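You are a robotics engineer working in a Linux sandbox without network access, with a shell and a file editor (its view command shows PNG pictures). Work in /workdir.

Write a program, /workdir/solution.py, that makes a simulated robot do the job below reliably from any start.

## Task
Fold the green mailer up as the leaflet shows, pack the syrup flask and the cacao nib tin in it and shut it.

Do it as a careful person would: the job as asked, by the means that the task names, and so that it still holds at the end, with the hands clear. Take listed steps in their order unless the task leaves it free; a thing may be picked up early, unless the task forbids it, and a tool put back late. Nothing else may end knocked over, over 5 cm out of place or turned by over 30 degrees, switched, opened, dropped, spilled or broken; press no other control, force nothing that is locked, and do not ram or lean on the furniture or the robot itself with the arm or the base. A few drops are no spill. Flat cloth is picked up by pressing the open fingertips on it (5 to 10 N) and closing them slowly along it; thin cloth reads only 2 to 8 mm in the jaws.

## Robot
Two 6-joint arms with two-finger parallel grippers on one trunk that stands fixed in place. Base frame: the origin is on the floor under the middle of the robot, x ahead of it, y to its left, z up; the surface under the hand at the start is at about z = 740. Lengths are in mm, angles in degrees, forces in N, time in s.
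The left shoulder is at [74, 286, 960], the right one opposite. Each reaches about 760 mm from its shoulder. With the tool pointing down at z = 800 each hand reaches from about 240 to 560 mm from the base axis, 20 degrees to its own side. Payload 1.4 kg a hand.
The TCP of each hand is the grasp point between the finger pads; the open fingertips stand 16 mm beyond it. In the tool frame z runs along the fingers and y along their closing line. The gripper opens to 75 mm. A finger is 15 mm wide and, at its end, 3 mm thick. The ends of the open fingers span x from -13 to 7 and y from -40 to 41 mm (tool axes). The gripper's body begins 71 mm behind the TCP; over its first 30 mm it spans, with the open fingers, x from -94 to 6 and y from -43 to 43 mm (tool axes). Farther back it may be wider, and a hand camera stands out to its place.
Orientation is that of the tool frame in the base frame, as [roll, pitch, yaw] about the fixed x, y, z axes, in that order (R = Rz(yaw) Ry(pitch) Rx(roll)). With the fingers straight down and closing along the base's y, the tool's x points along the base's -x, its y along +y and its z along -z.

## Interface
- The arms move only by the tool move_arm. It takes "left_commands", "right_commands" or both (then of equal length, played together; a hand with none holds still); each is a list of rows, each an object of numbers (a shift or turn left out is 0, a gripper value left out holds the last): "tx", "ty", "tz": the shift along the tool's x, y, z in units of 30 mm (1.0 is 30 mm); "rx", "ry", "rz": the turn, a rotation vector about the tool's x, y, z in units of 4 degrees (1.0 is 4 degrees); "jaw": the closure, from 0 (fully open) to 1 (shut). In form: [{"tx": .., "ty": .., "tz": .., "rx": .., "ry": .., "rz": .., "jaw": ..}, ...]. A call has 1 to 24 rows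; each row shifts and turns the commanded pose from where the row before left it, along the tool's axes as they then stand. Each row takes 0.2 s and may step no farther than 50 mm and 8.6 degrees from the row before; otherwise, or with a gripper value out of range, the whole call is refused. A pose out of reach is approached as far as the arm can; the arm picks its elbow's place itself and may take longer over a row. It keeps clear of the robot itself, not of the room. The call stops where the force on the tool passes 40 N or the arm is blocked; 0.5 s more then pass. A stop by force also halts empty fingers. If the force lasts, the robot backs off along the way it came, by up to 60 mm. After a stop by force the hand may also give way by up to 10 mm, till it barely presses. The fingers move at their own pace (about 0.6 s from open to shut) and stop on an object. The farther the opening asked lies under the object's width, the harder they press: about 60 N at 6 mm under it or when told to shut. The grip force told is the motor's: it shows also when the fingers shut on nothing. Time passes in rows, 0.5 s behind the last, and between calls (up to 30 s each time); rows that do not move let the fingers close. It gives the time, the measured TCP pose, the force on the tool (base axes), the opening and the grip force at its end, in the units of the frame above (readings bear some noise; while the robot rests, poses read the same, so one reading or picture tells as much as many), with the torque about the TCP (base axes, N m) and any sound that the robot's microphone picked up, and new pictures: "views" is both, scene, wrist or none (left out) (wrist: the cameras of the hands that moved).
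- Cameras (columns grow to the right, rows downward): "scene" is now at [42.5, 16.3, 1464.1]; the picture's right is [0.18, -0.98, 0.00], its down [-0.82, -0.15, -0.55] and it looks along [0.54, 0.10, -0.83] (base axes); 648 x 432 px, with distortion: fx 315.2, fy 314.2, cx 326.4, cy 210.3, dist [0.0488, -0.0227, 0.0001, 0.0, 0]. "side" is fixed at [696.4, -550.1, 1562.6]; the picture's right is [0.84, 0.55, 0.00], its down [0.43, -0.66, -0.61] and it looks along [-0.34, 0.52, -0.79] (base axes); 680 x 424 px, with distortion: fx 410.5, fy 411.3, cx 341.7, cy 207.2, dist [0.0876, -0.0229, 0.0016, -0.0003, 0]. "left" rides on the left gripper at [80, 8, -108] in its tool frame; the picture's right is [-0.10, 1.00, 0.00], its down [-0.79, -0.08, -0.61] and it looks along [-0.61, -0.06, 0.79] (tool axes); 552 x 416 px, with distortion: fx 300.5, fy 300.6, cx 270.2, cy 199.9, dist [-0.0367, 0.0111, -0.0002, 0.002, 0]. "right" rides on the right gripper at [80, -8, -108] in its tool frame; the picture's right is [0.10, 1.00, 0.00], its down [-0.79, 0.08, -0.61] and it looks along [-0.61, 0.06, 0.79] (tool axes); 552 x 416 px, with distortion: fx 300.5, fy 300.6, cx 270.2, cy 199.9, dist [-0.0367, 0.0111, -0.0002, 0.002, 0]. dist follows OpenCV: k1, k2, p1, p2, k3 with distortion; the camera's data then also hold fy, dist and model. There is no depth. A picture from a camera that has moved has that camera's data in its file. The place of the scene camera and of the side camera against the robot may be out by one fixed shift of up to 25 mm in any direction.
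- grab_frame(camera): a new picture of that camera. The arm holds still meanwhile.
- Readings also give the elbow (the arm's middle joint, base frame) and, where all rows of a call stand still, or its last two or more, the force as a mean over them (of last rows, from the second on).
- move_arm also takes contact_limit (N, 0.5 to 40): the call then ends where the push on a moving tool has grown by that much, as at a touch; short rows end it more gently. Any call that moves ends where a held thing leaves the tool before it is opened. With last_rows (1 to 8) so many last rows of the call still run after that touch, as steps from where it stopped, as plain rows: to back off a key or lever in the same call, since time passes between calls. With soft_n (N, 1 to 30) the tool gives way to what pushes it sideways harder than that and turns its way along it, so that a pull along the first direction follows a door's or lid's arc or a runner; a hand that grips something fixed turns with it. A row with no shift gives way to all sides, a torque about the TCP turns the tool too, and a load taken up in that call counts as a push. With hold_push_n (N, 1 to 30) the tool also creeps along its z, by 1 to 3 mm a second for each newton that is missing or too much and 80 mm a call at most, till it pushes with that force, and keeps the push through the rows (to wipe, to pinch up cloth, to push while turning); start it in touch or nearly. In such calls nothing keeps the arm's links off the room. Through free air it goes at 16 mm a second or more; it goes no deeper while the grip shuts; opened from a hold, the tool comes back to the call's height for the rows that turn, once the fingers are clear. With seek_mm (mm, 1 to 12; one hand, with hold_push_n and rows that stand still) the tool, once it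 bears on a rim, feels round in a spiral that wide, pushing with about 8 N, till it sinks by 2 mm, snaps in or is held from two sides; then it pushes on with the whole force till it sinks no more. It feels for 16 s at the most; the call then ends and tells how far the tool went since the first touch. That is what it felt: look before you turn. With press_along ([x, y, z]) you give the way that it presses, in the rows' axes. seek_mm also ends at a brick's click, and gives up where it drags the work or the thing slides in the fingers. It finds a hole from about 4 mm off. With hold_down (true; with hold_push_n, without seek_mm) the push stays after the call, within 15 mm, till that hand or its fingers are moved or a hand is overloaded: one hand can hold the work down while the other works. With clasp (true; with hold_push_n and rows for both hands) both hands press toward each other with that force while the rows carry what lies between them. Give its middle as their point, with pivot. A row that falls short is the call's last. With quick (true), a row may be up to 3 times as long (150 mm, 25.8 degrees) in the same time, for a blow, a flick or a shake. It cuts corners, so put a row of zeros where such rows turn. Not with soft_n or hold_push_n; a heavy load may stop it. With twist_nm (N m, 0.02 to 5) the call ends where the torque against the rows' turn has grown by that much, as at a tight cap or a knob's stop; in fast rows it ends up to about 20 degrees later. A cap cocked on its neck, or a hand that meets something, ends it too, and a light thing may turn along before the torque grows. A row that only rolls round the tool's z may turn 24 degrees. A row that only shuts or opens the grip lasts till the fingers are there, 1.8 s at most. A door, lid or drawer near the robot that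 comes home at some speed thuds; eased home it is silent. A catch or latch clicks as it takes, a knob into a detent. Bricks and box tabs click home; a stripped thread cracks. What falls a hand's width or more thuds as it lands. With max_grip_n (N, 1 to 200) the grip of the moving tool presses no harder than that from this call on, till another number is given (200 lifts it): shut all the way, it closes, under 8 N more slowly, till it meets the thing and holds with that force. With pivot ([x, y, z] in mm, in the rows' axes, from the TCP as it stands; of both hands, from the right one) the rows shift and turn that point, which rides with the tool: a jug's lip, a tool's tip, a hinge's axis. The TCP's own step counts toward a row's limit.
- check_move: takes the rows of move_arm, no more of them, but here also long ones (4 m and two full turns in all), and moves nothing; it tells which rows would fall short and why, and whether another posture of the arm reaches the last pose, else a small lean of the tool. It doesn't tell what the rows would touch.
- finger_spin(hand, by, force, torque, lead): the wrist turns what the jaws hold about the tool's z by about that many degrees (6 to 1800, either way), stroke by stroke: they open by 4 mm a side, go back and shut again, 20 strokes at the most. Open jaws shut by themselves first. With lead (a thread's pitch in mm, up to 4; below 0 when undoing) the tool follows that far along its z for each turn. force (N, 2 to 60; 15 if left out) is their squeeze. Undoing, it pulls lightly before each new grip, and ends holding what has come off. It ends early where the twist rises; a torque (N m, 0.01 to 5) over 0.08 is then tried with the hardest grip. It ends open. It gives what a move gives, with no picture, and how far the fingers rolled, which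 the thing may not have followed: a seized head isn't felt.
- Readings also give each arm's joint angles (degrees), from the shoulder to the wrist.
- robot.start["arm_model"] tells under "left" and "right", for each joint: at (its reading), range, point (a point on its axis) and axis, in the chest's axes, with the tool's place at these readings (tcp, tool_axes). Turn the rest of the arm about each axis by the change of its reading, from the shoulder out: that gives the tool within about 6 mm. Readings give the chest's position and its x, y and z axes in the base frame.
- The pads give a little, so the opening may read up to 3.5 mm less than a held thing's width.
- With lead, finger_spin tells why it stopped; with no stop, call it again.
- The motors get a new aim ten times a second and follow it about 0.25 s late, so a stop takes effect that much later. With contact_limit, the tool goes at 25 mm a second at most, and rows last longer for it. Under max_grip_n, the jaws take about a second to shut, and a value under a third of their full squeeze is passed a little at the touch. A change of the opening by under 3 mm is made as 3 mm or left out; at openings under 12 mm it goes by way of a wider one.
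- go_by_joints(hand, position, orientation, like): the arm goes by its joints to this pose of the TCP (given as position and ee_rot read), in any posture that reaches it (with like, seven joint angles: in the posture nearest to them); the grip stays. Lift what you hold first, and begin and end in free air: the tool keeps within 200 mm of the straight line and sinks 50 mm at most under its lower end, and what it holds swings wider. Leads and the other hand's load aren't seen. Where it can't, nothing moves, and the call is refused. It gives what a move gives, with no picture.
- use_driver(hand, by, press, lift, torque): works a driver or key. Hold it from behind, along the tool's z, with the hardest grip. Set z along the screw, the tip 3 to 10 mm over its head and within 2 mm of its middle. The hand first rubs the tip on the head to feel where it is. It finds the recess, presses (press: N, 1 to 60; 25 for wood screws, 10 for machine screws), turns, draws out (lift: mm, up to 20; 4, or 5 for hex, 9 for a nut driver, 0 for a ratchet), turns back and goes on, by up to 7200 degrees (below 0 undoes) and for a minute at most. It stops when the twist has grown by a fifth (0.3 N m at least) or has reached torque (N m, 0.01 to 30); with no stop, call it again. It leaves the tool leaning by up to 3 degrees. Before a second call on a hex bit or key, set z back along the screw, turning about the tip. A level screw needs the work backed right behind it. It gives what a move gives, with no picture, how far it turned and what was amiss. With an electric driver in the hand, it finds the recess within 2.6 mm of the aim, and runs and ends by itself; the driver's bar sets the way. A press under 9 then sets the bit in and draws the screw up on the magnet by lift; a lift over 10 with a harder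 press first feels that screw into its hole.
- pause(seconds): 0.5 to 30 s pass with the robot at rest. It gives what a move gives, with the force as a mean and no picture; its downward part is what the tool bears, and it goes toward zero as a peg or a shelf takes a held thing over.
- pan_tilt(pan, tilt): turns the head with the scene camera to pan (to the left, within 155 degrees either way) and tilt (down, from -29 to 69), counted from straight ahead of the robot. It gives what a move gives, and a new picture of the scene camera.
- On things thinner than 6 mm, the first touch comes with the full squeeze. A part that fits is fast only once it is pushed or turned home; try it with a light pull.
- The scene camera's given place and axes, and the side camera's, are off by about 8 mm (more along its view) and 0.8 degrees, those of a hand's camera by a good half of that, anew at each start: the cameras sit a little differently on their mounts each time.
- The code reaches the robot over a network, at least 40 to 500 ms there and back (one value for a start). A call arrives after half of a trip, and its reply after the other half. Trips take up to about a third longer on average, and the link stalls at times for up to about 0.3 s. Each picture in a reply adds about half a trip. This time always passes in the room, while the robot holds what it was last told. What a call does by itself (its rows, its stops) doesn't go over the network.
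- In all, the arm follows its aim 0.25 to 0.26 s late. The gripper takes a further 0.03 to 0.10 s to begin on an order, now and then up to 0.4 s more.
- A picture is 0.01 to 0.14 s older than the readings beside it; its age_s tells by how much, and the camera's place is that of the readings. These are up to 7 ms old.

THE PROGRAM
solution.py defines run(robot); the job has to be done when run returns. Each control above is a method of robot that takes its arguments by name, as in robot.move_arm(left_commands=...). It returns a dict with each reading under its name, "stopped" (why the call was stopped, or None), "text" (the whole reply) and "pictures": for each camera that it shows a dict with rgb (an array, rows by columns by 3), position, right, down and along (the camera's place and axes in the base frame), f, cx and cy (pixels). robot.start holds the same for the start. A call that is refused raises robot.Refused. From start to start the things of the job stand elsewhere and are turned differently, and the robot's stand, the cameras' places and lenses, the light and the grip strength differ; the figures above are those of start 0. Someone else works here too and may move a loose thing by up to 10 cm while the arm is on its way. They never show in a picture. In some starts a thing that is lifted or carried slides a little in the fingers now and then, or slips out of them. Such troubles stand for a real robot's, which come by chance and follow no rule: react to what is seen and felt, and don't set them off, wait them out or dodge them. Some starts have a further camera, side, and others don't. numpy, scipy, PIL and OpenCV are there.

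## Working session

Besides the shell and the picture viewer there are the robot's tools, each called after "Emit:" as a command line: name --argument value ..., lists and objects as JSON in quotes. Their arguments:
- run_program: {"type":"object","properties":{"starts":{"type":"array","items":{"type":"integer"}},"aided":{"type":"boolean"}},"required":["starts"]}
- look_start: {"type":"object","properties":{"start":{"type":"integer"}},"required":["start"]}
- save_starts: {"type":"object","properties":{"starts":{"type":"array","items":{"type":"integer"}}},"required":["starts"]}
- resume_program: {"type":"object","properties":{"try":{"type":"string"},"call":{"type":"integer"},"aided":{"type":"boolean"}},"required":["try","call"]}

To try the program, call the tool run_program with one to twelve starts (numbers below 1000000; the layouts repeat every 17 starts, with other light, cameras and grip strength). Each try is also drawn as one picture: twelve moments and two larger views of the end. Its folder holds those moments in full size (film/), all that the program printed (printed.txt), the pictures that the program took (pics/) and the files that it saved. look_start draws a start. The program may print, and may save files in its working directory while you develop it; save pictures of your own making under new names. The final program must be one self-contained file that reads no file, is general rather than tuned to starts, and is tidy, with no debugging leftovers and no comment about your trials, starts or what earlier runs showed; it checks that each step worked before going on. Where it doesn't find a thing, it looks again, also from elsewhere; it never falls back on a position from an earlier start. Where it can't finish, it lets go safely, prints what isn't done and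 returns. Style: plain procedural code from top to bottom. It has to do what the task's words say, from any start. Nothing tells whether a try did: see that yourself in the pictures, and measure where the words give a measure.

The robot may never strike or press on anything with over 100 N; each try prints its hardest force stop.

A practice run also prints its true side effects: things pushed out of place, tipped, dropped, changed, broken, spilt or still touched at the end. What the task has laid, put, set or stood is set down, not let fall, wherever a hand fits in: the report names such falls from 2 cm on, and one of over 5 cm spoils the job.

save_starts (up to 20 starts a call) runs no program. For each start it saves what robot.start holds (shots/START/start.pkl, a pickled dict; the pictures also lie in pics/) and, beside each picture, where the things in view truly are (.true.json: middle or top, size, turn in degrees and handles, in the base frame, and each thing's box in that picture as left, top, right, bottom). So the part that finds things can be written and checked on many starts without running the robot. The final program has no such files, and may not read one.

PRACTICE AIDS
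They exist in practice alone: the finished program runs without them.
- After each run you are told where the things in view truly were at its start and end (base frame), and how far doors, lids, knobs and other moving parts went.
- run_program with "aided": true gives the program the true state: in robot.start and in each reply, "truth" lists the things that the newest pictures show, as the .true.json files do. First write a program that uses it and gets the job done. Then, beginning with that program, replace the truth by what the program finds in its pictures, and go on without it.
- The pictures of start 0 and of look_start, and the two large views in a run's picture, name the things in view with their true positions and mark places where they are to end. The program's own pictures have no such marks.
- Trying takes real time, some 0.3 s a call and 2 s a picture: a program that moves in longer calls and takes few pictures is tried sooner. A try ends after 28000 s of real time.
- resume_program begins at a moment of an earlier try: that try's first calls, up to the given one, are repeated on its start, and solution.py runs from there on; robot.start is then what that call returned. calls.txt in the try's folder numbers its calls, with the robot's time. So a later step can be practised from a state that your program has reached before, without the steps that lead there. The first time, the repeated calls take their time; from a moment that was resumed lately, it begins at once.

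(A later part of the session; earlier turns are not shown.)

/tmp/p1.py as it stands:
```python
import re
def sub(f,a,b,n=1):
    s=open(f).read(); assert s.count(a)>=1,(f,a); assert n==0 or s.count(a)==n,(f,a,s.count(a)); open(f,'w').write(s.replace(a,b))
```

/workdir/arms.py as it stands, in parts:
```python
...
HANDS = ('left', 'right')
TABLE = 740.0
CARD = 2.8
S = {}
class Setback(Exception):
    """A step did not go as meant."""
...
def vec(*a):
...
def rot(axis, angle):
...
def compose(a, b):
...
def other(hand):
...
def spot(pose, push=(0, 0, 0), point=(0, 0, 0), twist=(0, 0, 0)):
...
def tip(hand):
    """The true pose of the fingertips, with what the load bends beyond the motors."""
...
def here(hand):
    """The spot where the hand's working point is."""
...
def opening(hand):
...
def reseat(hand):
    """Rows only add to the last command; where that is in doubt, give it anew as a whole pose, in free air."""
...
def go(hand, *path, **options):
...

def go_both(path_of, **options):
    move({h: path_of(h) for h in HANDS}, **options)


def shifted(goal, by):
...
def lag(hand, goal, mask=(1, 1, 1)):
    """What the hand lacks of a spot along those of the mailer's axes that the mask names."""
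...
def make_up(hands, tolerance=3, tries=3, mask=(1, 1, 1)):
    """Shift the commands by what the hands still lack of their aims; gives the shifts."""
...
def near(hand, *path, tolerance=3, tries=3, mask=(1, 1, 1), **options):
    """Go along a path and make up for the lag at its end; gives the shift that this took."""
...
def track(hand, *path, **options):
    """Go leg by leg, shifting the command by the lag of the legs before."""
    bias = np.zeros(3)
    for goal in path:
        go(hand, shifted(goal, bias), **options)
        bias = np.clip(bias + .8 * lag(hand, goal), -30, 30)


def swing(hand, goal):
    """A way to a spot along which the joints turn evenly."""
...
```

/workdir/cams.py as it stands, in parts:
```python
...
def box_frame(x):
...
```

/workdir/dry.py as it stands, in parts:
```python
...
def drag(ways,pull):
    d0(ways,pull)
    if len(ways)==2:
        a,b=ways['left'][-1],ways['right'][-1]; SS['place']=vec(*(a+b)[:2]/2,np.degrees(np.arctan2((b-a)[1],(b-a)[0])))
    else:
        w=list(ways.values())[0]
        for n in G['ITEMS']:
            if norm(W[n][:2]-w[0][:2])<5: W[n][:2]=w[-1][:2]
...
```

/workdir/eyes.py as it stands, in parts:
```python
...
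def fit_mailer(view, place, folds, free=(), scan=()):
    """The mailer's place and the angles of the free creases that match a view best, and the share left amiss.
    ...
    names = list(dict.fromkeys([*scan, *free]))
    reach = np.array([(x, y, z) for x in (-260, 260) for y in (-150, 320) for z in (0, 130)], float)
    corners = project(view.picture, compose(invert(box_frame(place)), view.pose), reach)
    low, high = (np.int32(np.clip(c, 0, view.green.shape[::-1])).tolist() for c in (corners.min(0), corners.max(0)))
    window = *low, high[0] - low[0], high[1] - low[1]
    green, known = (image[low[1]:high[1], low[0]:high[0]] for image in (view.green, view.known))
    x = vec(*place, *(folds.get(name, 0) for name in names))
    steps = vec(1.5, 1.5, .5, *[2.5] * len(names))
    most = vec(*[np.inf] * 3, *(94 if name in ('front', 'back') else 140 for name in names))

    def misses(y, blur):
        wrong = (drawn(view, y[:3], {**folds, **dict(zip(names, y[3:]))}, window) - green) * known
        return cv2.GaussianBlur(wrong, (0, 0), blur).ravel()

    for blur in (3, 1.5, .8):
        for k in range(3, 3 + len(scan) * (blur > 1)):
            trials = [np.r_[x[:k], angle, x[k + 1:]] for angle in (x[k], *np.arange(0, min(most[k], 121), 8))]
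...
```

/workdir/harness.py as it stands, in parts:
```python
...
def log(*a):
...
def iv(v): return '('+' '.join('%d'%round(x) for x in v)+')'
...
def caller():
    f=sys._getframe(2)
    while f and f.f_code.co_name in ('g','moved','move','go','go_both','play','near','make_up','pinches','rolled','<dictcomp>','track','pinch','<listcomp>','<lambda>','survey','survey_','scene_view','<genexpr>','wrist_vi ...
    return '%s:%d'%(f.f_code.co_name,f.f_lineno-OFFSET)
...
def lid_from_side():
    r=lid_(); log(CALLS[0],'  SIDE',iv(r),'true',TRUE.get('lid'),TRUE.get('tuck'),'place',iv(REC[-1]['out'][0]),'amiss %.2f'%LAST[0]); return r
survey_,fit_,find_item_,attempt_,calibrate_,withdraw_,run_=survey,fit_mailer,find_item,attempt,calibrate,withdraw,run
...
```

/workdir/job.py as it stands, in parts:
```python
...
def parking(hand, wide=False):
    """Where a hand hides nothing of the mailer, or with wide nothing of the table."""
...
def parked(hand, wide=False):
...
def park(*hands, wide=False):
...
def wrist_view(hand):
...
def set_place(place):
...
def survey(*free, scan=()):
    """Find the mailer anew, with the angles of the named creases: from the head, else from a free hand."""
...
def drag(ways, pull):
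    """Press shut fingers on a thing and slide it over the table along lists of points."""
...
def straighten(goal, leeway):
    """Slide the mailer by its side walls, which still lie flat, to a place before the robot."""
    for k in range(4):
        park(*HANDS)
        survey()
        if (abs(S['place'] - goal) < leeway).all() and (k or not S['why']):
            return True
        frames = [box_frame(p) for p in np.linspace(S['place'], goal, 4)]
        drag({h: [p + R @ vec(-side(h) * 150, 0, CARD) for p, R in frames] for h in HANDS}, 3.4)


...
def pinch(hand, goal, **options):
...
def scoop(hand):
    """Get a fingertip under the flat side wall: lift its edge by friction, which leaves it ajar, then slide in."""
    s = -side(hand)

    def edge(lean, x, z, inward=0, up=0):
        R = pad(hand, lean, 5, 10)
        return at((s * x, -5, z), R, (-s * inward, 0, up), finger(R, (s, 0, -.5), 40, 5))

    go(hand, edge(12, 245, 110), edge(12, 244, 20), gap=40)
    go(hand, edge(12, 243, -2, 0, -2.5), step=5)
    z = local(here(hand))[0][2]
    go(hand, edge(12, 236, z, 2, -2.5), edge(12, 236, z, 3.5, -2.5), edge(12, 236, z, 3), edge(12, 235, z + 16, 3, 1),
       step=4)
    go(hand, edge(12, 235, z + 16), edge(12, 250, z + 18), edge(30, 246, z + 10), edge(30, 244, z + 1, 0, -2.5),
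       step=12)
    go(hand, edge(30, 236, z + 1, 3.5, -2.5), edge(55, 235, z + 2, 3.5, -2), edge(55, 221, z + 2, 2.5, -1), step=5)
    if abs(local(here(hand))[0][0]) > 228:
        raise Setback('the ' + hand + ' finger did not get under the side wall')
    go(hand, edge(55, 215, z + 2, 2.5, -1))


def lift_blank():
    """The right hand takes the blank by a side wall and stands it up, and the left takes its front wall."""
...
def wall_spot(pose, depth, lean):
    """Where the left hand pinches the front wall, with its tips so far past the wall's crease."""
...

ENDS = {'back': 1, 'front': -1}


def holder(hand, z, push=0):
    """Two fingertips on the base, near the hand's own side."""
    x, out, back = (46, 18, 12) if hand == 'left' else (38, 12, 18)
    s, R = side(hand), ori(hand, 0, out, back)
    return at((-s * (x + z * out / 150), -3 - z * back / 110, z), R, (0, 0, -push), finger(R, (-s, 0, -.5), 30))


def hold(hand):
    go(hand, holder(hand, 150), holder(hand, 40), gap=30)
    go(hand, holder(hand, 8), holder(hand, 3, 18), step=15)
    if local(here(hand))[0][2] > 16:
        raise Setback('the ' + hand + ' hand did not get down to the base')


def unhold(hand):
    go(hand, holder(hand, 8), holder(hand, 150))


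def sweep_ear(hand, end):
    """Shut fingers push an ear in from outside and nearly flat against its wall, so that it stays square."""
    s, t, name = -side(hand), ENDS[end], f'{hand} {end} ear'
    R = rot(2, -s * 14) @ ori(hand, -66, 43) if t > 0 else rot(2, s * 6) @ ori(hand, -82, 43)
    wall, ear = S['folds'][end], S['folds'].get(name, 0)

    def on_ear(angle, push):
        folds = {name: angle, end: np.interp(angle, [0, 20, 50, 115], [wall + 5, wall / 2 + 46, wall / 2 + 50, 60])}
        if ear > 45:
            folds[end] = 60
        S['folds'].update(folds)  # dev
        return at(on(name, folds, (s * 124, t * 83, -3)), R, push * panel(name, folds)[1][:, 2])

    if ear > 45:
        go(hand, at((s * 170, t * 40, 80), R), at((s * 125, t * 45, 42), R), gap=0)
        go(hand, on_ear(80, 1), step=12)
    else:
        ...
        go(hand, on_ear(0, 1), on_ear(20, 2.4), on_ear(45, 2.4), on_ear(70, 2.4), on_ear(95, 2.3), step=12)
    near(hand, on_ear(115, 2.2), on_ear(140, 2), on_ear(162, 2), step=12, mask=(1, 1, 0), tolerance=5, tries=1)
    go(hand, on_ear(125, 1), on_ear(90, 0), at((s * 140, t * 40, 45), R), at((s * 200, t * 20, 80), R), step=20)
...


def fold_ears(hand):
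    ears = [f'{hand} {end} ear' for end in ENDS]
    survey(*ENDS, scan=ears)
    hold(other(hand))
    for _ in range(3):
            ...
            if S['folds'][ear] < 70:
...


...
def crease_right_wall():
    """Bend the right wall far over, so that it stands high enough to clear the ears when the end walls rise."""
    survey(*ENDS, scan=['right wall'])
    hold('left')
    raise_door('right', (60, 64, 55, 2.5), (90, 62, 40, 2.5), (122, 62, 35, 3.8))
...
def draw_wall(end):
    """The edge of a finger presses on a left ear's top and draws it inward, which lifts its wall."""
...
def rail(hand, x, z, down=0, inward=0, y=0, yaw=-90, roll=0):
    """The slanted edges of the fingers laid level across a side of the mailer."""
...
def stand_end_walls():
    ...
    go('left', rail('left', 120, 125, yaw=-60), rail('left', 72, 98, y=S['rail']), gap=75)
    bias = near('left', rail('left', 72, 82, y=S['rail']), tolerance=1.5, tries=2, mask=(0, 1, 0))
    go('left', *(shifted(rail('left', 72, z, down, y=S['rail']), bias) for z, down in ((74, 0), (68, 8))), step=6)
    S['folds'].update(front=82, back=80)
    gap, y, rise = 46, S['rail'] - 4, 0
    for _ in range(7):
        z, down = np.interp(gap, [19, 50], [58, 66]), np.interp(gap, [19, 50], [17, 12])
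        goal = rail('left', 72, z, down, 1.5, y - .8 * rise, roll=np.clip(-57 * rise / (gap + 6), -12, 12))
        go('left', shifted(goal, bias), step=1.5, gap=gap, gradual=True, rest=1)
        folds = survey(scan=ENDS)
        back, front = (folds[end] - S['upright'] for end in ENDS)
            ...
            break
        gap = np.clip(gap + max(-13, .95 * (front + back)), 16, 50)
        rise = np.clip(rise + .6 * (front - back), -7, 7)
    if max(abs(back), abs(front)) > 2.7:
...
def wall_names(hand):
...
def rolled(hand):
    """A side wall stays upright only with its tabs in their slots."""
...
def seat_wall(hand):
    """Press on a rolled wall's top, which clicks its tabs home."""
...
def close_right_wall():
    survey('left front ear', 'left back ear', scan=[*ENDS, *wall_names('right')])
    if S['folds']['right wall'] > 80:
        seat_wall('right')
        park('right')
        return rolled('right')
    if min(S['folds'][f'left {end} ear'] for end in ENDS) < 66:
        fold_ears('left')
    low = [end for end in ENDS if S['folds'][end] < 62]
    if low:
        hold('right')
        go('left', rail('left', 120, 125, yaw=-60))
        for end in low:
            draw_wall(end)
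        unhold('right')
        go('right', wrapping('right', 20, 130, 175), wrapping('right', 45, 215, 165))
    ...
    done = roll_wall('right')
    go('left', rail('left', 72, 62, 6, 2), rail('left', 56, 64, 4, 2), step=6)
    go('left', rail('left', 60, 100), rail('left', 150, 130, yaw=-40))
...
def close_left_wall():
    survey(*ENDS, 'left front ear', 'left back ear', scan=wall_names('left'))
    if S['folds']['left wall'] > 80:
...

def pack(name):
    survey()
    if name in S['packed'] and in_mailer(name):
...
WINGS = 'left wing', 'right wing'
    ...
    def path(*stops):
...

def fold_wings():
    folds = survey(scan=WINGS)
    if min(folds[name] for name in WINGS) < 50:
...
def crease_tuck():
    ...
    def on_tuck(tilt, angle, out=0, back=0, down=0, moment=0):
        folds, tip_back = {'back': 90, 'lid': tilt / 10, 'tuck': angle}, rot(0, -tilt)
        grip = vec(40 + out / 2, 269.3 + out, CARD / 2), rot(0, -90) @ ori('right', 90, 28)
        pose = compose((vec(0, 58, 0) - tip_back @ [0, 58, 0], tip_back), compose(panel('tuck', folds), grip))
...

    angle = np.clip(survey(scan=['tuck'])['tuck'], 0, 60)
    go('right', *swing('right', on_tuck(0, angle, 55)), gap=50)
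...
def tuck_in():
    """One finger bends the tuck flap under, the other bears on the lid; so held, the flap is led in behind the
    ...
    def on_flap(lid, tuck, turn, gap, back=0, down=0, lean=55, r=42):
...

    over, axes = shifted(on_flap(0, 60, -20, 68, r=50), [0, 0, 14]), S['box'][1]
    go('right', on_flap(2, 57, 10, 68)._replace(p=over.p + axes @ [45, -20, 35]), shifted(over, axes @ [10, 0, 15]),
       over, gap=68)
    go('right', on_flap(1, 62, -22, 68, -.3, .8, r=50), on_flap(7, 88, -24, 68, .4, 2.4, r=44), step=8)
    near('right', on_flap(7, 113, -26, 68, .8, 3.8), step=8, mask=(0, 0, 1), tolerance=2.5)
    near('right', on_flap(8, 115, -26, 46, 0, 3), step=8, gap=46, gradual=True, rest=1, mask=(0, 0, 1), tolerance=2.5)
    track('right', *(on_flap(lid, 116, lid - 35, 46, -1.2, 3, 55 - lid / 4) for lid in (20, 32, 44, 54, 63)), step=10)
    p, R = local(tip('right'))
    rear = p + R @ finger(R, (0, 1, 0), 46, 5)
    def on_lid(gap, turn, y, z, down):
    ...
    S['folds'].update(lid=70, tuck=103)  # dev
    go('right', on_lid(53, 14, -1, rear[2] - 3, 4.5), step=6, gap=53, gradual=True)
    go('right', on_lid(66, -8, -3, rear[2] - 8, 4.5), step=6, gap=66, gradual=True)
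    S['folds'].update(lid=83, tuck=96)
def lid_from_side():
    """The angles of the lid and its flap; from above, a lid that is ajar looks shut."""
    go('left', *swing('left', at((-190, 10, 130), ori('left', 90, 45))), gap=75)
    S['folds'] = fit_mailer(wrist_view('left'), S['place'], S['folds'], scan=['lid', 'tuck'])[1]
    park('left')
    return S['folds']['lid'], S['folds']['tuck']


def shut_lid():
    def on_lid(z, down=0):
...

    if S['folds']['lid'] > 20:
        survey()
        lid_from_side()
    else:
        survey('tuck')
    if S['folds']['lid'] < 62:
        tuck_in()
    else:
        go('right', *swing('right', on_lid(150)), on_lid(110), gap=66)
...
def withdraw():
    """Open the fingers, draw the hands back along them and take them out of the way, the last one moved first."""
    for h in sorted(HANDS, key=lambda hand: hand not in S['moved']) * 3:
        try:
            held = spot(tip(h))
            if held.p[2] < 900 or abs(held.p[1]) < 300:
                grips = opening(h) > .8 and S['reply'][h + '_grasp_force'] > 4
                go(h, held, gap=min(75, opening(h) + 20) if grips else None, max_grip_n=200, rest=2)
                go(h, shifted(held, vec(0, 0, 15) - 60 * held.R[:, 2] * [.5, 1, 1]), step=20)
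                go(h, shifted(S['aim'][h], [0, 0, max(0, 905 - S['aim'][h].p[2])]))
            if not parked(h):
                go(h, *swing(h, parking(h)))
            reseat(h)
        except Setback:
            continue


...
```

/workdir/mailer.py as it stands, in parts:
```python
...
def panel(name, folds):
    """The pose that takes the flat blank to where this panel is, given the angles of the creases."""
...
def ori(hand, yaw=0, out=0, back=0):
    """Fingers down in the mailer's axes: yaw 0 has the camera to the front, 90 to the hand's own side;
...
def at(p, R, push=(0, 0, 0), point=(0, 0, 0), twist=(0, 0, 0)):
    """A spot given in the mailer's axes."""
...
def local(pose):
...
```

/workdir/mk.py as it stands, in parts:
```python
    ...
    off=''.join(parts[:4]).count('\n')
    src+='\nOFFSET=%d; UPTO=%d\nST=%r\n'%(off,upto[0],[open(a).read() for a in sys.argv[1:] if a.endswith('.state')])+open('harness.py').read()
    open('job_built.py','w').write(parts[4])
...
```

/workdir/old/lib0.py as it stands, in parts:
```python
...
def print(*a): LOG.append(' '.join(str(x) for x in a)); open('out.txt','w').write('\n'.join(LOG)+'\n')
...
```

```bash
cd /workdir && mkdir -p bak && cp arms.py cams.py mailer.py eyes.py job.py harness.py bak/ && cat > /tmp/p2.py <<'E'
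exec(open('/tmp/p1.py').read())
J='job.py'
# helpers
sub('arms.py','''def go_both(path_of, **options):''','''def insist(hand, *path, **options):
    """Go along a path, and on to its end if the arm stops on the way."""
    for way in (path, path[-1:]):
        try:
            return go(hand, *way, **options)
        except Setback:
            continue


def go_both(path_of, **options):''')
sub('arms.py','''    """Go leg by leg, shifting the command by the lag of the legs before."""
    bias = np.zeros(3)
    for goal in path:
        go(hand, shifted(goal, bias), **options)
        bias = np.clip(bias + .8 * lag(hand, goal), -30, 30)''','''    """Go leg by leg, shifting the command by the lag of the legs before."""
    bias = np.zeros(3)
    for goal in path:
        insist(hand, shifted(goal, bias), **options)
        bias = np.clip(bias + .8 * lag(hand, goal, (0, 1, 1)), -20, 20)''')
sub('eyes.py',"(94 if name in ('front', 'back') else 140 for name in names)","({'front': 94, 'back': 94, 'lid': 92}.get(name, 140) for name in names)")
# scoop
sub(J,'''    go(hand, edge(12, 245, 110), edge(12, 244, 20), gap=40)
    go(hand, edge(12, 243, -2, 0, -2.5), step=5)
    z = local(here(hand))[0][2]
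    go(hand, edge(12, 236, z, 2, -2.5), edge(12, 236, z, 3.5, -2.5), edge(12, 236, z, 3), edge(12, 235, z + 16, 3, 1),
       step=4)
    go(hand, edge(12, 235, z + 16), edge(12, 250, z + 18), edge(30, 246, z + 10), edge(30, 244, z + 1, 0, -2.5),
       step=12)
    go(hand, edge(30, 236, z + 1, 3.5, -2.5), edge(55, 235, z + 2, 3.5, -2), edge(55, 221, z + 2, 2.5, -1), step=5)
    if abs(local(here(hand))[0][0]) > 228:
        raise Setback('the ' + hand + ' finger did not get under the side wall')
    go(hand, edge(55, 215, z + 2, 2.5, -1))
''','''    go(hand, edge(12, 245, 110), edge(12, 244, 20), gap=40)
    for _ in range(4):
        go(hand, edge(12, 243, -2, 0, -2.5), step=5)
        z = local(here(hand))[0][2]
        go(hand, edge(12, 236, z, 2, -2.5), edge(12, 236, z, 3.5, -2.5), edge(12, 236, z, 3),
           edge(12, 235, z + 16, 3, 1), step=4)
        go(hand, edge(12, 235, z + 16), edge(12, 250, z + 18), edge(30, 246, z + 10), edge(30, 244, z + 1, 0, -2.5),
           step=12)
        go(hand, edge(30, 236, z + 1, 3.5, -2.5), edge(55, 235, z + 2, 3.5, -2), edge(55, 221, z + 2, 2.5, -1), step=5)
        if abs(local(here(hand))[0][0]) < 228:
            return go(hand, edge(55, 215, z + 2, 2.5, -1))
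        go(hand, edge(55, 252, z + 8), edge(12, 250, 20), step=12)
    raise Setback('the ' + hand + ' finger did not get under the side wall')
''')
# recentring
sub(J,'''ENDS = {'back': 1, 'front': -1}

''','''ENDS = {'back': 1, 'front': -1}
HOME = vec(372, 0, -90)


def fetch_mailer():
    """The left hand takes the front wall and slides the mailer back to its place before the robot."""
    def on_wall(place, out=0):
        wall = compose(box_frame(place), panel('front', {'front': max(64, S['folds']['front'])}))
        return wall_spot(wall, -32 - out, 25)

    start = S['place']
    go('left', *swing('left', on_wall(start, 90)), gap=50)
    go('left', on_wall(start), step=15)
    pinch('left', on_wall(start))
    set_place(HOME)
    near('left', *(on_wall(place) for place in np.linspace(start, HOME, 4)), step=15, tolerance=5, mask=(1, 1, 0))
    go('left', S['aim']['left'], gap=40, rest=2)
    go('left', on_wall(HOME, 90))
    park('left')


def survey_at_home(*free, scan=()):
    """A survey that first fetches the mailer back if it has strayed."""
    survey(*free, scan=scan)
    if (abs(S['place'] - HOME - [4, 0, 0]) > (30, 28, 7)).any():
        fetch_mailer()
        survey(*free, scan=scan)
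    return S['folds']

''')
sub(J,'''    survey(*ENDS, scan=ears)
    hold(other(hand))''','''    survey_at_home(*ENDS, scan=ears)
    hold(other(hand))''')
sub(J,"    survey(*ENDS, scan=['right wall'])\n    hold('left')","    survey_at_home(*ENDS, scan=['right wall'])\n    hold('left')")
sub(J,"on_ear(162, 2)","on_ear(166, 2)")
# end walls
sub(J,'''    bias = near('left', rail('left', 72, 82, y=S['rail']), tolerance=1.5, tries=2, mask=(0, 1, 0))
    go('left', *(shifted(rail('left', 72, z, down, y=S['rail']), bias) for z, down in ((74, 0), (68, 8))), step=6)
    S['folds'].update(front=82, back=80)
    gap, y, rise = 46, S['rail'] - 4, 0
    for _ in range(7):
        z, down = np.interp(gap, [19, 50], [58, 66]), np.interp(gap, [19, 50], [17, 12])
        goal = rail('left', 72, z, down, 1.5, y - .8 * rise, roll=np.clip(-57 * rise / (gap + 6), -12, 12))
        go('left', shifted(goal, bias), step=1.5, gap=gap, gradual=True, rest=1)
''','''    go('left', *(rail('left', 72, z, down, y=S['rail']) for z, down in ((82, 0), (74, 0), (68, 8))), step=6)
    S['folds'].update(front=82, back=80)
    gap, rise = 46, 0
    for k in range(7):
        x, z, down = (np.interp(gap, [22, 50], ends) for ends in ((67, 72), (58.8, 66), (14.5, 12)))
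        goal = rail('left', x, z, down, 1.5, S['rail'] - 1 - .4 * rise, roll=np.clip(-57 * rise / (gap + 6), -10, 10))
        go('left', goal, step=1.5, gap=gap, gradual=True, rest=1)
''')
sub(J,'''        gap = np.clip(gap + max(-13, .95 * (front + back)), 16, 50)
        rise = np.clip(rise + .6 * (front - back), -7, 7)''','''        gap = np.clip(gap + max(-8 if k else -13, .95 * (front + back)), 22, 50)
        rise = np.clip(rise + .6 * (front - back - (0 if k else 3)), -7, 7)''')
sub(J,'''    survey('left front ear', 'left back ear', scan=[*ENDS, *wall_names('right')])
    if S['folds']['right wall'] > 80:
        seat_wall('right')
        park('right')
        return rolled('right')
    if min(S['folds'][f'left {end} ear'] for end in ENDS) < 66:
        fold_ears('left')
    low = [end for end in ENDS if S['folds'][end] < 62]
    if low:
        hold('right')
        go('left', rail('left', 120, 125, yaw=-60))
        for end in low:
            draw_wall(end)
''','''    ears = [f'left {end} ear' for end in ENDS]
    folds = survey_at_home(*ears, scan=[*ENDS, *wall_names('right')])
    if folds['right wall'] > 80:
        seat_wall('right')
        park('right')
        return rolled('right')
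    splayed = [end for end, ear in zip(ENDS, ears) if folds[ear] < 80]
    if splayed or min(folds[end] for end in ENDS) < 62:
        hold('right')
        for end in splayed:
            sweep_ear('left', end)
            survey(*ears, scan=ENDS)
        go('left', rail('left', 120, 125, yaw=-60))
        for end in ENDS:
            if S['folds'][end] < 62:
                draw_wall(end)
''')
sub(J,"    go('left', rail('left', 72, 62, 6, 2), rail('left', 56, 64, 4, 2), step=6)","    go('left', rail('left', 68, 62, 6, 2), rail('left', 56, 64, 4, 2), step=6)")
sub(J,"    survey(*ENDS, 'left front ear', 'left back ear', scan=wall_names('left'))","    survey_at_home(*ENDS, 'left front ear', 'left back ear', scan=wall_names('left'))")
sub(J,"def pack(name):\n    survey()","def pack(name):\n    survey_at_home()")
sub(J,"def fold_wings():\n    folds = survey(scan=WINGS)","def fold_wings():\n    folds = survey_at_home(scan=WINGS)")
sub(J,"rot(0, -90) @ ori('right', 90, 28)","rot(0, -90) @ ori('right', 90, 28, out / 5)")
sub(J,"    angle = np.clip(survey(scan=['tuck'])['tuck'], 0, 60)","    angle = np.clip(survey_at_home(scan=['tuck'])['tuck'], 0, 60)")
# lid
sub(J,'''    over, axes = shifted(on_flap(0, 60, -20, 68, r=50), [0, 0, 14]), S['box'][1]
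    go('right', on_flap(2, 57, 10, 68)._replace(p=over.p + axes @ [45, -20, 35]), shifted(over, axes @ [10, 0, 15]),
       over, gap=68)
    go('right', on_flap(1, 62, -22, 68, -.3, .8, r=50), on_flap(7, 88, -24, 68, .4, 2.4, r=44), step=8)
    near('right', on_flap(7, 113, -26, 68, .8, 3.8), step=8, mask=(0, 0, 1), tolerance=2.5)
    near('right', on_flap(8, 115, -26, 46, 0, 3), step=8, gap=46, gradual=True, rest=1, mask=(0, 0, 1), tolerance=2.5)
    track('right', *(on_flap(lid, 116, lid - 35, 46, -1.2, 3, 55 - lid / 4) for lid in (20, 32, 44, 54, 63)), step=10)
''','''    def press_home():
        if lag('right', S['aim']['right'])[2] < -2.5:
            make_up(['right'], 2.5, 1, (0, 0, 1))

    ajar, tuck, axes = np.clip(S['folds']['lid'], 0, 36), np.clip(S['folds']['tuck'], 50, 85), S['box'][1]
    over = shifted(on_flap(ajar, tuck, ajar - 20, 68, r=50), [0, 0, 14])
    go('right', on_flap(ajar, tuck, 10, 68)._replace(p=over.p + axes @ [45, -20, 35]),
       shifted(over, axes @ [10, 0, 15]), over, gap=68)
    go('right', on_flap(ajar + 1, tuck + 2, ajar - 22, 68, -.3, .8, r=50),
       on_flap(ajar + 7, 88, ajar - 24, 68, .4, 2.4, r=44), step=8)
    go('right', on_flap(ajar + 7, 113, ajar - 26, 68, .8, 3.8), step=8)
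    press_home()
    wedge = on_flap(ajar + 8, 115, ajar - 26, 46, 0, 3)
    insist('right', wedge, step=8, gap=46, gradual=True, rest=1)
    press_home()
    off = axes.T @ lag('right', wedge, (0, 1, 1))
    track('right', *(shifted(on_flap(lid, 116, lid - 35, 46, -1.2, 3, 55 - lid / 4), -axes @ rot(0, lid - ajar - 8) @ off)
                     for lid in (20, 32, 44, 54, 63) if lid > ajar + 12), step=10)
''')
sub(J,'''    go('right', on_lid(53, 14, -1, rear[2] - 3, 4.5), step=6, gap=53, gradual=True)
    go('right', on_lid(66, -8, -3, rear[2] - 8, 4.5), step=6, gap=66, gradual=True)''','''    insist('right', on_lid(53, 14, -1, rear[2] - 3, 4.5), step=6, gap=53, gradual=True)
    insist('right', on_lid(66, -8, -3, rear[2] - 8, 4.5), step=6, gap=66, gradual=True)''')
sub(J,'''    """The angles of the lid and its flap; from above, a lid that is ajar looks shut."""
    go('left', *swing('left', at((-190, 10, 130), ori('left', 90, 45))), gap=75)
    S['folds'] = fit_mailer(wrist_view('left'), S['place'], S['folds'], scan=['lid', 'tuck'])[1]
    park('left')
    return S['folds']['lid'], S['folds']['tuck']
''','''    """The lid's angle; from above, a lid that is ajar looks shut."""
    go('left', *swing('left', at((-190, 10, 130), ori('left', 90, 45))), gap=75)
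    S['folds'] = folds = fit_mailer(wrist_view('left'), S['place'], S['folds'], scan=['lid', 'tuck'])[1]
    if folds['lid'] > 62:
        folds['tuck'] = 180 - folds['lid']
    park('left')
    return folds['lid']
''')
sub(J,'''    if S['folds']['lid'] > 20:
        survey()
        lid_from_side()
    else:
        survey('tuck')
    if S['folds']['lid'] < 62:
        tuck_in()
''','''    if S['why']:
        survey(scan=['lid', 'tuck'])
        lid_from_side()
    if S['folds']['lid'] < 62:
        survey_at_home('tuck')
        tuck_in()
''')
sub(J,'''    survey()
    lid, tuck = lid_from_side()
    return down and lid > 84 and tuck > 50
''','''    tucked = survey('tuck')['tuck'] > 70
    return lid_from_side() > 84 and tucked and down
''')
sub(J,'''    for h in sorted(HANDS, key=lambda hand: hand not in S['moved']) * 3:
        try:
            held = spot(tip(h))
            if held.p[2] < 900 or abs(held.p[1]) < 300:
                grips = opening(h) > .8 and S['reply'][h + '_grasp_force'] > 4
                go(h, held, gap=min(75, opening(h) + 20) if grips else None, max_grip_n=200, rest=2)
                go(h, shifted(held, vec(0, 0, 15) - 60 * held.R[:, 2] * [.5, 1, 1]), step=20)
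                go(h, shifted(S['aim'][h], [0, 0, max(0, 905 - S['aim'][h].p[2])]))
            if not parked(h):
                go(h, *swing(h, parking(h)))
            reseat(h)
        except Setback:
            continue
''','''    clear = 965 if 'lid' in S['folds'] else 905
    for h in sorted(HANDS, key=lambda hand: hand not in S['moved']) * 2:
        held = spot(tip(h))
        if held.p[2] < 900 or abs(held.p[1]) < 300:
            grips = opening(h) > .8 and S['reply'][h + '_grasp_force'] > 4
            insist(h, held, gap=min(75, opening(h) + 20) if grips else None, max_grip_n=200, rest=2)
            insist(h, shifted(held, vec(0, 0, 15) - 60 * held.R[:, 2] * [.5, 1, 1]), step=20)
            insist(h, shifted(S['aim'][h], [0, 0, max(0, clear - S['aim'][h].p[2])]))
        if not parked(h):
            insist(h, *swing(h, parking(h)))
        reseat(h)
''')
sub('harness.py',"log(CALLS[0],'  SIDE',iv(r),","log(CALLS[0],'  SIDE',round(r),")
sub('harness.py',"'track','pinch',","'track','insist','press_home','survey_at_home','pinch',")
sub('dry.py',"'track','pinch',","'track','insist','press_home','pinch',")
E
python3 /tmp/p2.py && python3 mk.py && python3 dry.py 1 5:14 2>&1 | cut -c1-220
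```

```text
1757 lines
3 t11 sweep_ear 405 l 19 | boxl 2.1 f+1.1 left_back_ear 18
== 5 fold_ears left True t35 calls 12 [368.   5. -90.]
14 t42 hold 379 l 10 | boxl 1.2 f+1.3 left_back_ear 9
15 t46 sweep_ear 405 r 19 | boxl 1.2 f+1.3 left_back_ear 0 | boxr 1.5 f-1.1 right_back_ear 18
16 t49 sweep_ear 407 r 11 | boxl 0.4 f+1.3 left_back_ear 10
17 t51 sweep_ear 408 r 6 | boxl 1.1 f+1.4 left_back_ear 5
18 t54 sweep_ear 409 r 11 | boxl 0.2 f+1.3 left_back_ear 10
19 t57 sweep_ear 405 r 9 | boxl 1.2 f+1.3 left_back_ear 8
20 t60 sweep_ear 407 r 11 | boxl 1.2 f+1.3 left_back_ear 10
21 t62 sweep_ear 408 r 6 | boxl 1.2 f+1.3 left_back_ear 5
22 t65 sweep_ear 409 r 11 | boxl 1.2 f+1.3 left_back_ear 10
== 6 fold_ears right True t71 calls 24 [368.   5. -90.]
26 t77 hold 379 l 10 | boxl 1.2 f+1.3 left_back_ear 9
27 t79 scoop 223 r 8 | boxl 1.2 f+1.3 left_back_ear 1
28 t81 scoop 225 r 5 | boxl 1.2 f+1.3 left_back_ear 0
29 t84 scoop 227 r 9 | boxl 1.2 f+1.3 left_back_ear 0
30 t86 scoop 229 r 9 | boxl 1.2 f+1.3 left_back_ear 0
31 t89 scoop 231 r 9 | boxl 1.2 f+1.3 left_back_ear 0
32 t90 scoop 233 r 1 | boxl 1.2 f+1.3 left_back_ear 0
33 t92 raise_door 444 r 5 | boxl 1.2 f+1.3 left_back_ear 4 | boxr -11.4 f-1.2 right_lining 4
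34 t95 raise_door 445 r 12 | hands 10.7 body f+1.0 11 | boxl 1.2 f+1.3 left_back_ear 11 | boxr -1.9 f+1.1 right_lining 11
35 t98 crease_right_wall 454 r 14 | boxl 1.2 f+1.3 left_back_ear 13
== 7 crease_right_wall True t103 calls 37 [368.   5. -90.]
42 t117 draw_wall 471 l 6 | boxl -0.9 f-1.1 left_back_ear 5
43 t119 draw_wall 473 l 6 | boxl 1.7 f-1.1 left_back_ear 5
46 t124 draw_wall 471 l 5 | boxl -0.7 f+1.1 left_front_ear 4
47 t125 draw_wall 473 l 4 | boxl 1.7 f+1.1 left_front_ear 3
52 t137 stand_end_walls 495 l 9 | boxl -1.2 f+1.1 left_front_ear 8
53 t139 stand_end_walls 501 l 4 | boxl -1.0 f-1.1 left_back_ear 3
54 t140 stand_end_walls 501 l 3 | boxl -1.3 f-1.1 left_back_ear 2
55 t142 roll_wall 594 r 6 | boxl -0.9 f-1.1 left_back_ear 5
56 t145 wrap 539 r 10 | boxl -0.9 f-1.1 left_back_ear 9
57 t147 wrap 541 r 3 | boxl -0.9 f-1.1 left_back_ear 2
58 t149 wrap 543 r 8 | boxl -0.9 f-1.1 left_back_ear 7 | boxr 3.6 f-1.1 right_wall 7
59 t151 wrap 548 r 8 | boxl -0.9 f-1.1 left_back_ear 7 | boxr 1.4 f-1.3 right_wall 7
60 t152 wrap 549 r 1 | boxl -0.9 f-1.1 left_back_ear 0 | boxr 1.4 f-1.3 right_wall 0
61 t154 wrap 552 r 6 | boxl -0.9 f-1.1 left_back_ear 5 | boxr -1.9 f+1.2 right_lining 5
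62 t157 sink_tabs 569 r 7 | plate 11.1 cam  r 6 | boxl -0.9 f-1.1 left_back_ear 0 | boxr -1.9 f+1.2 right_lining 0
63 t158 sink_tabs 571 r 5 | plate 11.1 cam  r 0 | boxl -0.9 f-1.1 left_back_ear 0 | boxr -1.9 f+1.2 right_lining 0
64 t160 sink_tabs 571 r 5 | plate 11.1 cam  r 0 | boxl -0.9 f-1.1 left_back_ear 0 | boxr -1.9 f+1.2 right_lining 0
65 t162 sink_tabs 571 r 5 | plate 11.1 cam  r 0 | boxl -0.9 f-1.1 left_back_ear 0 | boxr -1.9 f+1.2 right_lining 0
66 t164 sink_tabs 572 r 5 | boxl -0.9 f-1.1 left_back_ear 0
67 t167 sink_tabs 573 r 11 | boxl -0.9 f-1.1 left_back_ear 0
68 t170 seat_wall 581 r 10 | boxl -0.9 f-1.1 left_back_ear 1
69 t173 seat_wall 582 r 14 | boxl -0.9 f-1.1 left_back_ear 1 | boxr 0.3 f-1.1 right_top 13
70 t177 seat_wall 583 r 15 | boxl -0.9 f-1.1 left_back_ear 0 | boxr 1.1 f-1.1 right_top 0
71 t179 close_right_wall 627 l 6 | ik 7 l [ 14  33 127   4  47 110] 5 | boxl -2.5 f+1.1 left_front_ear 2
72 t182 close_right_wall 628 l 10 | ik 8 l [ 13  25 126  12  44 109] 1
== 8 close_right_wall True t184 calls 73 [368.   5. -90.]
75 t189 close_left_wall 640 r 4 | boxr -3.9 f+1.1 right_lining 0
76 t190 close_left_wall 641 r 2 | boxr -3.9 f+1.1 right_lining 0
77 t193 scoop 223 l 8 | boxr -3.9 f+1.1 right_lining 1
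78 t195 scoop 225 l 5 | boxr -3.9 f+1.1 right_lining 0
79 t197 scoop 227 l 9 | boxr -3.9 f+1.1 right_lining 0
80 t200 scoop 229 l 9 | boxr -3.9 f+1.1 right_lining 0
81 t202 scoop 231 l 9 | boxr -3.9 f+1.1 right_lining 0
82 t203 scoop 233 l 1 | boxr -3.9 f+1.1 right_lining 0
83 t205 raise_door 444 l 5 | boxl -11.4 f+1.2 left_lining 4 | boxr -3.9 f+1.1 right_lining 4
84 t208 raise_door 445 l 9 | boxr -3.9 f+1.1 right_lining 8
85 t211 close_left_wall 646 l 10 | boxr -3.9 f+1.1 right_lining 9
86 t213 roll_wall 594 l 6 | boxr -3.9 f+1.1 right_lining 0
87 t215 wrap 539 l 10 | boxr -3.9 f+1.1 right_lining 9
88 t217 wrap 541 l 3 | boxr -3.9 f+1.1 right_lining 2
89 t219 wrap 543 l 8 | hands 9.1 j5 j5 7 | boxl 3.6 f+1.1 left_wall 7 | boxr -3.9 f+1.1 right_lining 7
90 t222 wrap 548 l 8 | hands 12.4 j5 j5 1 | boxl 1.4 f+1.2 left_wall 7 | boxr -3.9 f+1.1 right_lining 7
91 t223 wrap 549 l 1 | hands 23.7 j5 j5 0 | boxl 1.4 f+1.2 left_wall 0 | boxr -3.9 f+1.1 right_lining 0
92 t225 wrap 552 l 6 | boxl -1.9 f-1.2 left_lining 5 | boxr -3.9 f+1.1 right_lining 5
93 t227 sink_tabs 569 l 7 | plate 10.7 cam  l 6 | boxl -1.9 f-1.2 left_lining 0 | boxr -3.9 f+1.1 right_lining 0
94 t229 sink_tabs 571 l 5 | plate 10.7 cam  l 0 | boxl -1.9 f-1.2 left_lining 0 | boxr -3.9 f+1.1 right_lining 0
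95 t230 sink_tabs 571 l 5 | plate 10.7 cam  l 0 | boxl -1.9 f-1.2 left_lining 0 | boxr -3.9 f+1.1 right_lining 0
96 t232 sink_tabs 571 l 5 | plate 10.7 cam  l 0 | boxl -1.9 f-1.2 left_lining 0 | boxr -3.9 f+1.1 right_lining 0
97 t234 sink_tabs 572 l 5 | boxr -3.9 f+1.1 right_lining 0
98 t237 sink_tabs 573 l 11 | boxr -3.9 f+1.1 right_lining 0
99 t240 seat_wall 581 l 10 | boxr -3.9 f+1.1 right_lining 1
100 t243 seat_wall 582 l 14 | boxl 0.3 f+1.1 left_top 13 | boxr -3.9 f+1.1 right_lining 1
101 t247 seat_wall 583 l 15 | boxl 1.1 f+1.1 left_top 0 | boxr -3.9 f+1.1 right_lining 0
== 9 close_left_wall True t253 calls 104 [368.   5. -90.]
113 t274 pack 712 l 5 | boxl -3.0 j5 tuck 4
114 t275 pack 713 l 3 | boxl -5.4 j5 tuck 2
115 t277 pack 722 l 4 | boxl -5.4 j5 tuck 0
== 10 pack syrup flask True t283 calls 117 [368.   5. -90.]
125 t301 pack 712 r 3 | boxr -0.7 j5 tuck 2
126 t302 pack 713 r 3 | boxr -5.5 j5 tuck 2
127 t304 pack 722 r 4 | boxr -5.5 j5 tuck 0
== 11 pack cacao nib tin True t310 calls 129 [368.   5. -90.]
132 t318 crease_wings 743 lr 3 | boxl -0.4 f-1.1 left_wing 0 | boxr -0.4 f+1.1 right_wing 0
133 t322 crease_wings 749 lr 18 | boxl -0.4 f-1.1 left_wing 17 | boxr -0.4 f+1.1 right_wing 17
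134 t327 crease_wings 749 lr 19 | hands 11.9 body j5 18 | cmd 7.3 body j5 18 | boxl -0.4 f+1.1 left_wing 18 | boxr -0.4 f-1.1 right_wing 18
135 t329 crease_wings 749 lr 10 | boxl -0.4 f+1.1 left_wing 9 | boxr -0.4 f+1.1 right_wing 9
141 t343 squeeze_wings 770 lr 14 | boxl -4.4 f-1.1 left_wing 13 | boxr -4.4 f+1.1 right_wing 13
== 12 fold_wings True t350 calls 144 [385.   0. -90.]
147 t357 crease_tuck 801 r 4 | boxr -0.4 f+1.1 tuck 0
148 t361 crease_tuck 802 r 14 | boxr -52.2 body tuck 13
149 t363 crease_tuck 804 r 10 | boxr -0.4 f+1.1 tuck 9
== 13 crease_tuck True t367 calls 151 [385.   0. -90.]
158 t380 tuck_in 835 r 3 | boxr 1.9 f+1.1 lid 2
159 t381 tuck_in 835 r 2 | boxr -1.2 f+1.1 tuck 0
163 t388 shut_lid 873 r 7 | boxr 1.2 f-1.1 lid 6
== 14 shut_lid True t401 calls 167 [385.   0. -90.]
The mailer is folded, packed and shut.
```

```bash
cd /workdir && for cfg in "5|(290,0,-90)" "6|(323,-5,-106)" "8|(323,-5,-106)" "8|(300,-60,-75)" "9|(460,40,-80)" "10|(372,100,-110)" "12|(372,-100,-70)" "14|(381,-55,-75)" "14|(470,-55,-105)" "13|(280,0,-90)"; do k=${cfg%%|*}; p=${cfg##*|}; echo "# $k $p"; P="$p" python3 dry.py 1 $k:$k 2>&1 | grep -E "fetch|Error|Trace|==" | cut -c1-200; done
```

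```text
# 5 (290,0,-90)
1 t4 fetch_mailer 351 l 16 | plate -10.7 f-1.2  l 15
2 t6 fetch_mailer 352 l 7 | plate -27.7 f-1.4  l 3
3 t8 fetch_mailer 353 l 4 | plate -24.6 body  l 0 | boxl -0.4 f+1.1 front 0
4 t10 fetch_mailer 355 l 7 | plate -24.6 body  l 0 | boxl -0.4 f+1.1 front 6
== 5 fold_ears left True t52 calls 19 [372.   0. -90.]
# 6 (323,-5,-106)
1 t4 fetch_mailer 351 l 18 | plate 5.4 f-1.4  l 17
2 t7 fetch_mailer 352 l 7 | plate -13.7 f-1.4  l 3
3 t8 fetch_mailer 353 l 4 | plate -5.4 body  l 0 | boxl -4.3 f-1.2 front 0
4 t10 fetch_mailer 355 l 4 | plate -5.4 body  l 0 | boxl -4.3 f-1.2 front 3
== 6 fold_ears right True t52 calls 19 [372.   0. -90.]
# 8 (323,-5,-106)
1 t4 fetch_mailer 351 l 18 | plate 5.4 f-1.4  l 17
2 t7 fetch_mailer 352 l 7 | plate -13.7 f-1.4  l 3
3 t8 fetch_mailer 353 l 4 | plate -5.4 body  l 0 | boxl -4.3 f-1.2 front 0
4 t10 fetch_mailer 355 l 4 | plate -5.4 body  l 0 | boxl -4.3 f-1.2 front 3
== 8 close_right_wall True t97 calls 43 [372.   0. -90.]
# 8 (300,-60,-75)
1 t4 fetch_mailer 351 l 16 | plate -23.7 f-1.1  l 15
2 t6 fetch_mailer 352 l 7 | plate -47.3 body  l 4
3 t8 fetch_mailer 353 l 4 | plate -36.6 body  l 0 | boxl -4.3 f-1.2 front 0
4 t11 fetch_mailer 355 l 10 | plate -26.8 body  l 1 | boxl -4.3 f-1.2 front 9
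== 8 close_right_wall True t98 calls 43 [372.   0. -90.]
# 9 (460,40,-80)
3 t7 fetch_mailer 353 l 4 | boxl -0.4 f-1.1 front 0
4 t10 fetch_mailer 355 l 9 | boxl -0.4 f-1.1 front 8
== 9 close_left_wall True t84 calls 38 [372.   0. -90.]
# 10 (372,100,-110)
3 t8 fetch_mailer 353 l 4 | boxl -0.4 f+1.1 front 0
4 t11 fetch_mailer 355 l 10 | boxl -0.4 f+1.1 front 9
== 10 pack syrup flask True t48 calls 20 [372.   0. -90.]
# 12 (372,-100,-70)
3 t8 fetch_mailer 353 l 4 | boxl -0.4 f+1.2 front 0
4 t10 fetch_mailer 355 l 10 | boxl -0.4 f+1.1 front 9
== 12 fold_wings True t56 calls 22 [385.   0. -90.]
# 14 (381,-55,-75)
2 t6 fetch_mailer 352 l 7 | boxl 1.6 f+1.4 left_wing 3
3 t7 fetch_mailer 353 l 4 | boxl -0.4 f+1.1 front 0
4 t9 fetch_mailer 355 l 7 | boxl -3.4 j5 tuck 6
5 t11 fetch_mailer 356 l 3 | boxl -3.4 j5 tuck 0
== 14 shut_lid True t52 calls 23 [372.   0. -90.]
# 14 (470,-55,-105)
2 t7 fetch_mailer 352 l 7 | boxl -14.7 j5 tuck 6
3 t8 fetch_mailer 353 l 4 | boxl -14.7 j5 tuck 0
4 t11 fetch_mailer 355 l 10 | boxl -3.4 j5 tuck 9
5 t12 fetch_mailer 356 l 3 | boxl -3.4 j5 tuck 0
== 14 shut_lid True t54 calls 23 [372.   0. -90.]
# 13 (280,0,-90)
2 t6 fetch_mailer 352 l 7 | plate 14.2 f-1.4  l 6 | boxl 1.6 f+1.4 left_wing 3
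3 t8 fetch_mailer 353 l 4 | boxl -0.4 f-1.1 front 0
4 t10 fetch_mailer 355 l 10 | boxl -0.4 f+1.1 front 9
== 13 crease_tuck True t33 calls 14 [372.   0. -90.]
```

```bash
cd /workdir && cat > /tmp/p3.py <<'E'
exec(open('/tmp/p1.py').read())
J='job.py'
s=open(J).read(); a=s.index('def fetch_mailer'); b=s.index('def holder(')
s=s[:a]+'''def fetch_mailer():
    """The left hand takes the front wall and brings the mailer back; where that wall leans too near the robot,
    it slides the mailer by its base."""
    def on_wall(place, out=0):
        wall = compose(box_frame(place), panel('front', {'front': max(66, S['folds']['front'])}))
        return wall_spot(wall, -32 - out, 35)

    places = np.linspace(S['place'], HOME, 4)
    set_place(HOME)
    if S['folds']['front'] < 80 and places[0, 0] < 350:
        drag({'left': [vec(x, y, TABLE + CARD) for x, y, _ in places]}, 2.8)
    else:
        go('left', *swing('left', on_wall(places[0], 90)), gap=50)
        go('left', on_wall(places[0]), step=15)
        pinch('left', on_wall(places[0]))
        near('left', *map(on_wall, places), step=15, tolerance=5, mask=(1, 1, 0))
        go('left', S['aim']['left'], gap=40, rest=2)
        go('left', on_wall(HOME, 90))
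    park('left')


def survey_at_home(*free, scan=()):
    """A survey that first fetches the mailer back if it has strayed."""
    survey(*free, scan=scan)
    for _ in range(3):
        if (abs(S['place'] - HOME - [6, 0, 0]) > (32, 28, 7)).any():
            fetch_mailer()
            survey(*free, scan=scan)
    return S['folds']


'''+s[b:]
open(J,'w').write(s)
sub('dry.py',"    else:\n        w=list(ways","    elif not SS['folds']:\n        w=list(ways")
E
python3 /tmp/p3.py; for cfg in "5|(290,0,-90)" "6|(351,-5,-106)" "8|(323,-5,-106)" "8|(300,-60,-75)" "8|(352,-60,-70)" "7|(450,-60,-75)" "9|(460,40,-80)" "9|(290,-40,-80)" "10|(372,100,-110)" "12|(372,-100,-70)" "14|(381,-55,-75)" "14|(470,-55,-105)" "13|(280,0,-90)"; do k=${cfg%%|*}; p=${cfg##*|}; echo "# $k $p"; P="$p" python3 dry.py 1 $k:$k 2>&1 | grep -E "fetch|drag|Error|Trace" | cut -c1-200; done
```

```text
# 5 (290,0,-90)
2 t6 drag 141 l 3 | boxl -11.9 f+1.2 front 2
3 t7 drag 142 l 4 | boxl -21.5 f+1.2 front 1
4 t10 drag 144 l 8 | boxl -21.5 f+1.2 front 1
# 6 (351,-5,-106)
3 t8 fetch_mailer 358 l 4 | boxl -4.2 f-1.1 front 0
4 t10 fetch_mailer 359 l 4 | boxl -4.5 f-1.2 front 2
# 8 (323,-5,-106)
# 8 (300,-60,-75)
2 t6 drag 141 l 3 | boxl -3.6 f-1.1 front 2
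3 t8 drag 142 l 5 | boxl -12.2 f-1.1 front 1
4 t10 drag 144 l 7 | boxl -12.2 f-1.1 front 0
# 8 (352,-60,-70)
1 t4 fetch_mailer 356 l 16 | plate -0.1 f-1.4  l 15
2 t6 fetch_mailer 357 l 7 | plate -4.8 body  l 2 | boxl 3.5 f+1.1 front 6
3 t8 fetch_mailer 358 l 4 | plate 6.8 j5  l 0
4 t11 fetch_mailer 359 l 10 | plate 8.3 j5  l 1 | boxl -7.7 f-1.1 front 7
# 7 (450,-60,-75)
2 t6 fetch_mailer 357 l 7 | boxl -1.0 cam left_front_ear 6
3 t8 fetch_mailer 358 l 4 | boxl -1.0 cam left_front_ear 0
4 t10 fetch_mailer 359 l 10 | boxl -4.2 f-1.2 front 9
# 9 (460,40,-80)
1 t4 fetch_mailer 356 l 14 | boxl -12.1 f+1.4 tuck 13
2 t6 fetch_mailer 357 l 7 | boxl -18.0 f+1.4 lid 6
3 t7 fetch_mailer 358 l 4 | boxl -12.6 body lid 0
4 t10 fetch_mailer 359 l 9 | boxl -12.6 body lid 0
# 9 (290,-40,-80)
2 t6 fetch_mailer 357 l 7 | plate 6.6 f-1.4  l 3
3 t8 fetch_mailer 358 l 4 | plate 7.1 body  l 0
4 t10 fetch_mailer 359 l 10 | boxl -0.4 f-1.1 front 9
# 10 (372,100,-110)
4 t11 fetch_mailer 359 l 10 | boxl -14.9 f+1.1 left_wall 5
# 12 (372,-100,-70)
2 t6 fetch_mailer 357 l 7 | boxl -0.7 f+1.1 right_lining 6
3 t8 fetch_mailer 358 l 4 | boxl -2.7 f+1.1 front 0
4 t11 fetch_mailer 359 l 10 | boxl -7.8 f+1.2 front 5
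# 14 (381,-55,-75)
2 t6 fetch_mailer 357 l 7 | boxl -1.7 f+1.4 tuck 1
3 t7 fetch_mailer 358 l 4 | boxl -6.9 f+1.2 front 0
4 t10 fetch_mailer 359 l 7 | boxl -6.9 f+1.2 front 0
5 t11 fetch_mailer 360 l 3 | boxl -4.9 j5 tuck 0
# 14 (470,-55,-105)
1 t4 fetch_mailer 356 l 18 | boxl -25.2 f-1.4 tuck 17
2 t7 fetch_mailer 357 l 7 | boxl -59.2 body lid 5
3 t8 fetch_mailer 358 l 4 | boxl -59.2 body lid 0
4 t11 fetch_mailer 359 l 10 | boxl -48.5 body lid 1
5 t12 fetch_mailer 360 l 3 | boxl -4.9 j5 tuck 0
# 13 (280,0,-90)
2 t6 fetch_mailer 357 l 7 | plate 14.5 f-1.4  l 6
4 t10 fetch_mailer 359 l 10 | boxl -0.4 f+1.1 front 9
```

```bash
cd /workdir && for p in "(346,28,-83)" "(346,-28,-97)" "(410,28,-97)" "(410,-28,-83)" "(346,0,-90)" "(410,0,-90)"; do for k in 5 6 7 8 9 10 11 12 13 14; do P="$p" python3 dry.py 1 $k:$k 2>&1 | python3 -c "
import sys,re
w={}
for l in sys.stdin:
    for key,v in re.findall(r'\| (ik|plate|cmd|hands) (-?[\d.]+)',l):
        if float(v)<w.get(key,(99,))[0]: w[key]=(float(v),l.split()[2])
    if 'Error' in l: print(l)
o=[f'{k} {v[0]:.0f} {v[1]}' for k,v in w.items() if v[0]<3]
if o: print('$p',$k,o)"; done; done
```

```text
(346,28,-83) 8 ['plate 2 sink_tabs', 'ik 1 close_right_wall']
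(346,28,-83) 9 ['plate -21 sink_tabs']
(346,-28,-97) 5 ['plate -1 hold']
(346,-28,-97) 8 ['plate -21 sink_tabs']
(346,-28,-97) 9 ['plate 2 sink_tabs']
(410,28,-97) 8 ['ik -2 seat_wall']
(410,28,-97) 9 ['ik 1 close_left_wall']
(410,-28,-83) 8 ['ik -8 draw_wall']
(410,-28,-83) 9 ['ik -2 seat_wall']
(410,-28,-83) 14 ['ik -3 tuck_in']
(346,0,-90) 8 ['plate -9 sink_tabs']
(346,0,-90) 9 ['plate -9 sink_tabs']
```

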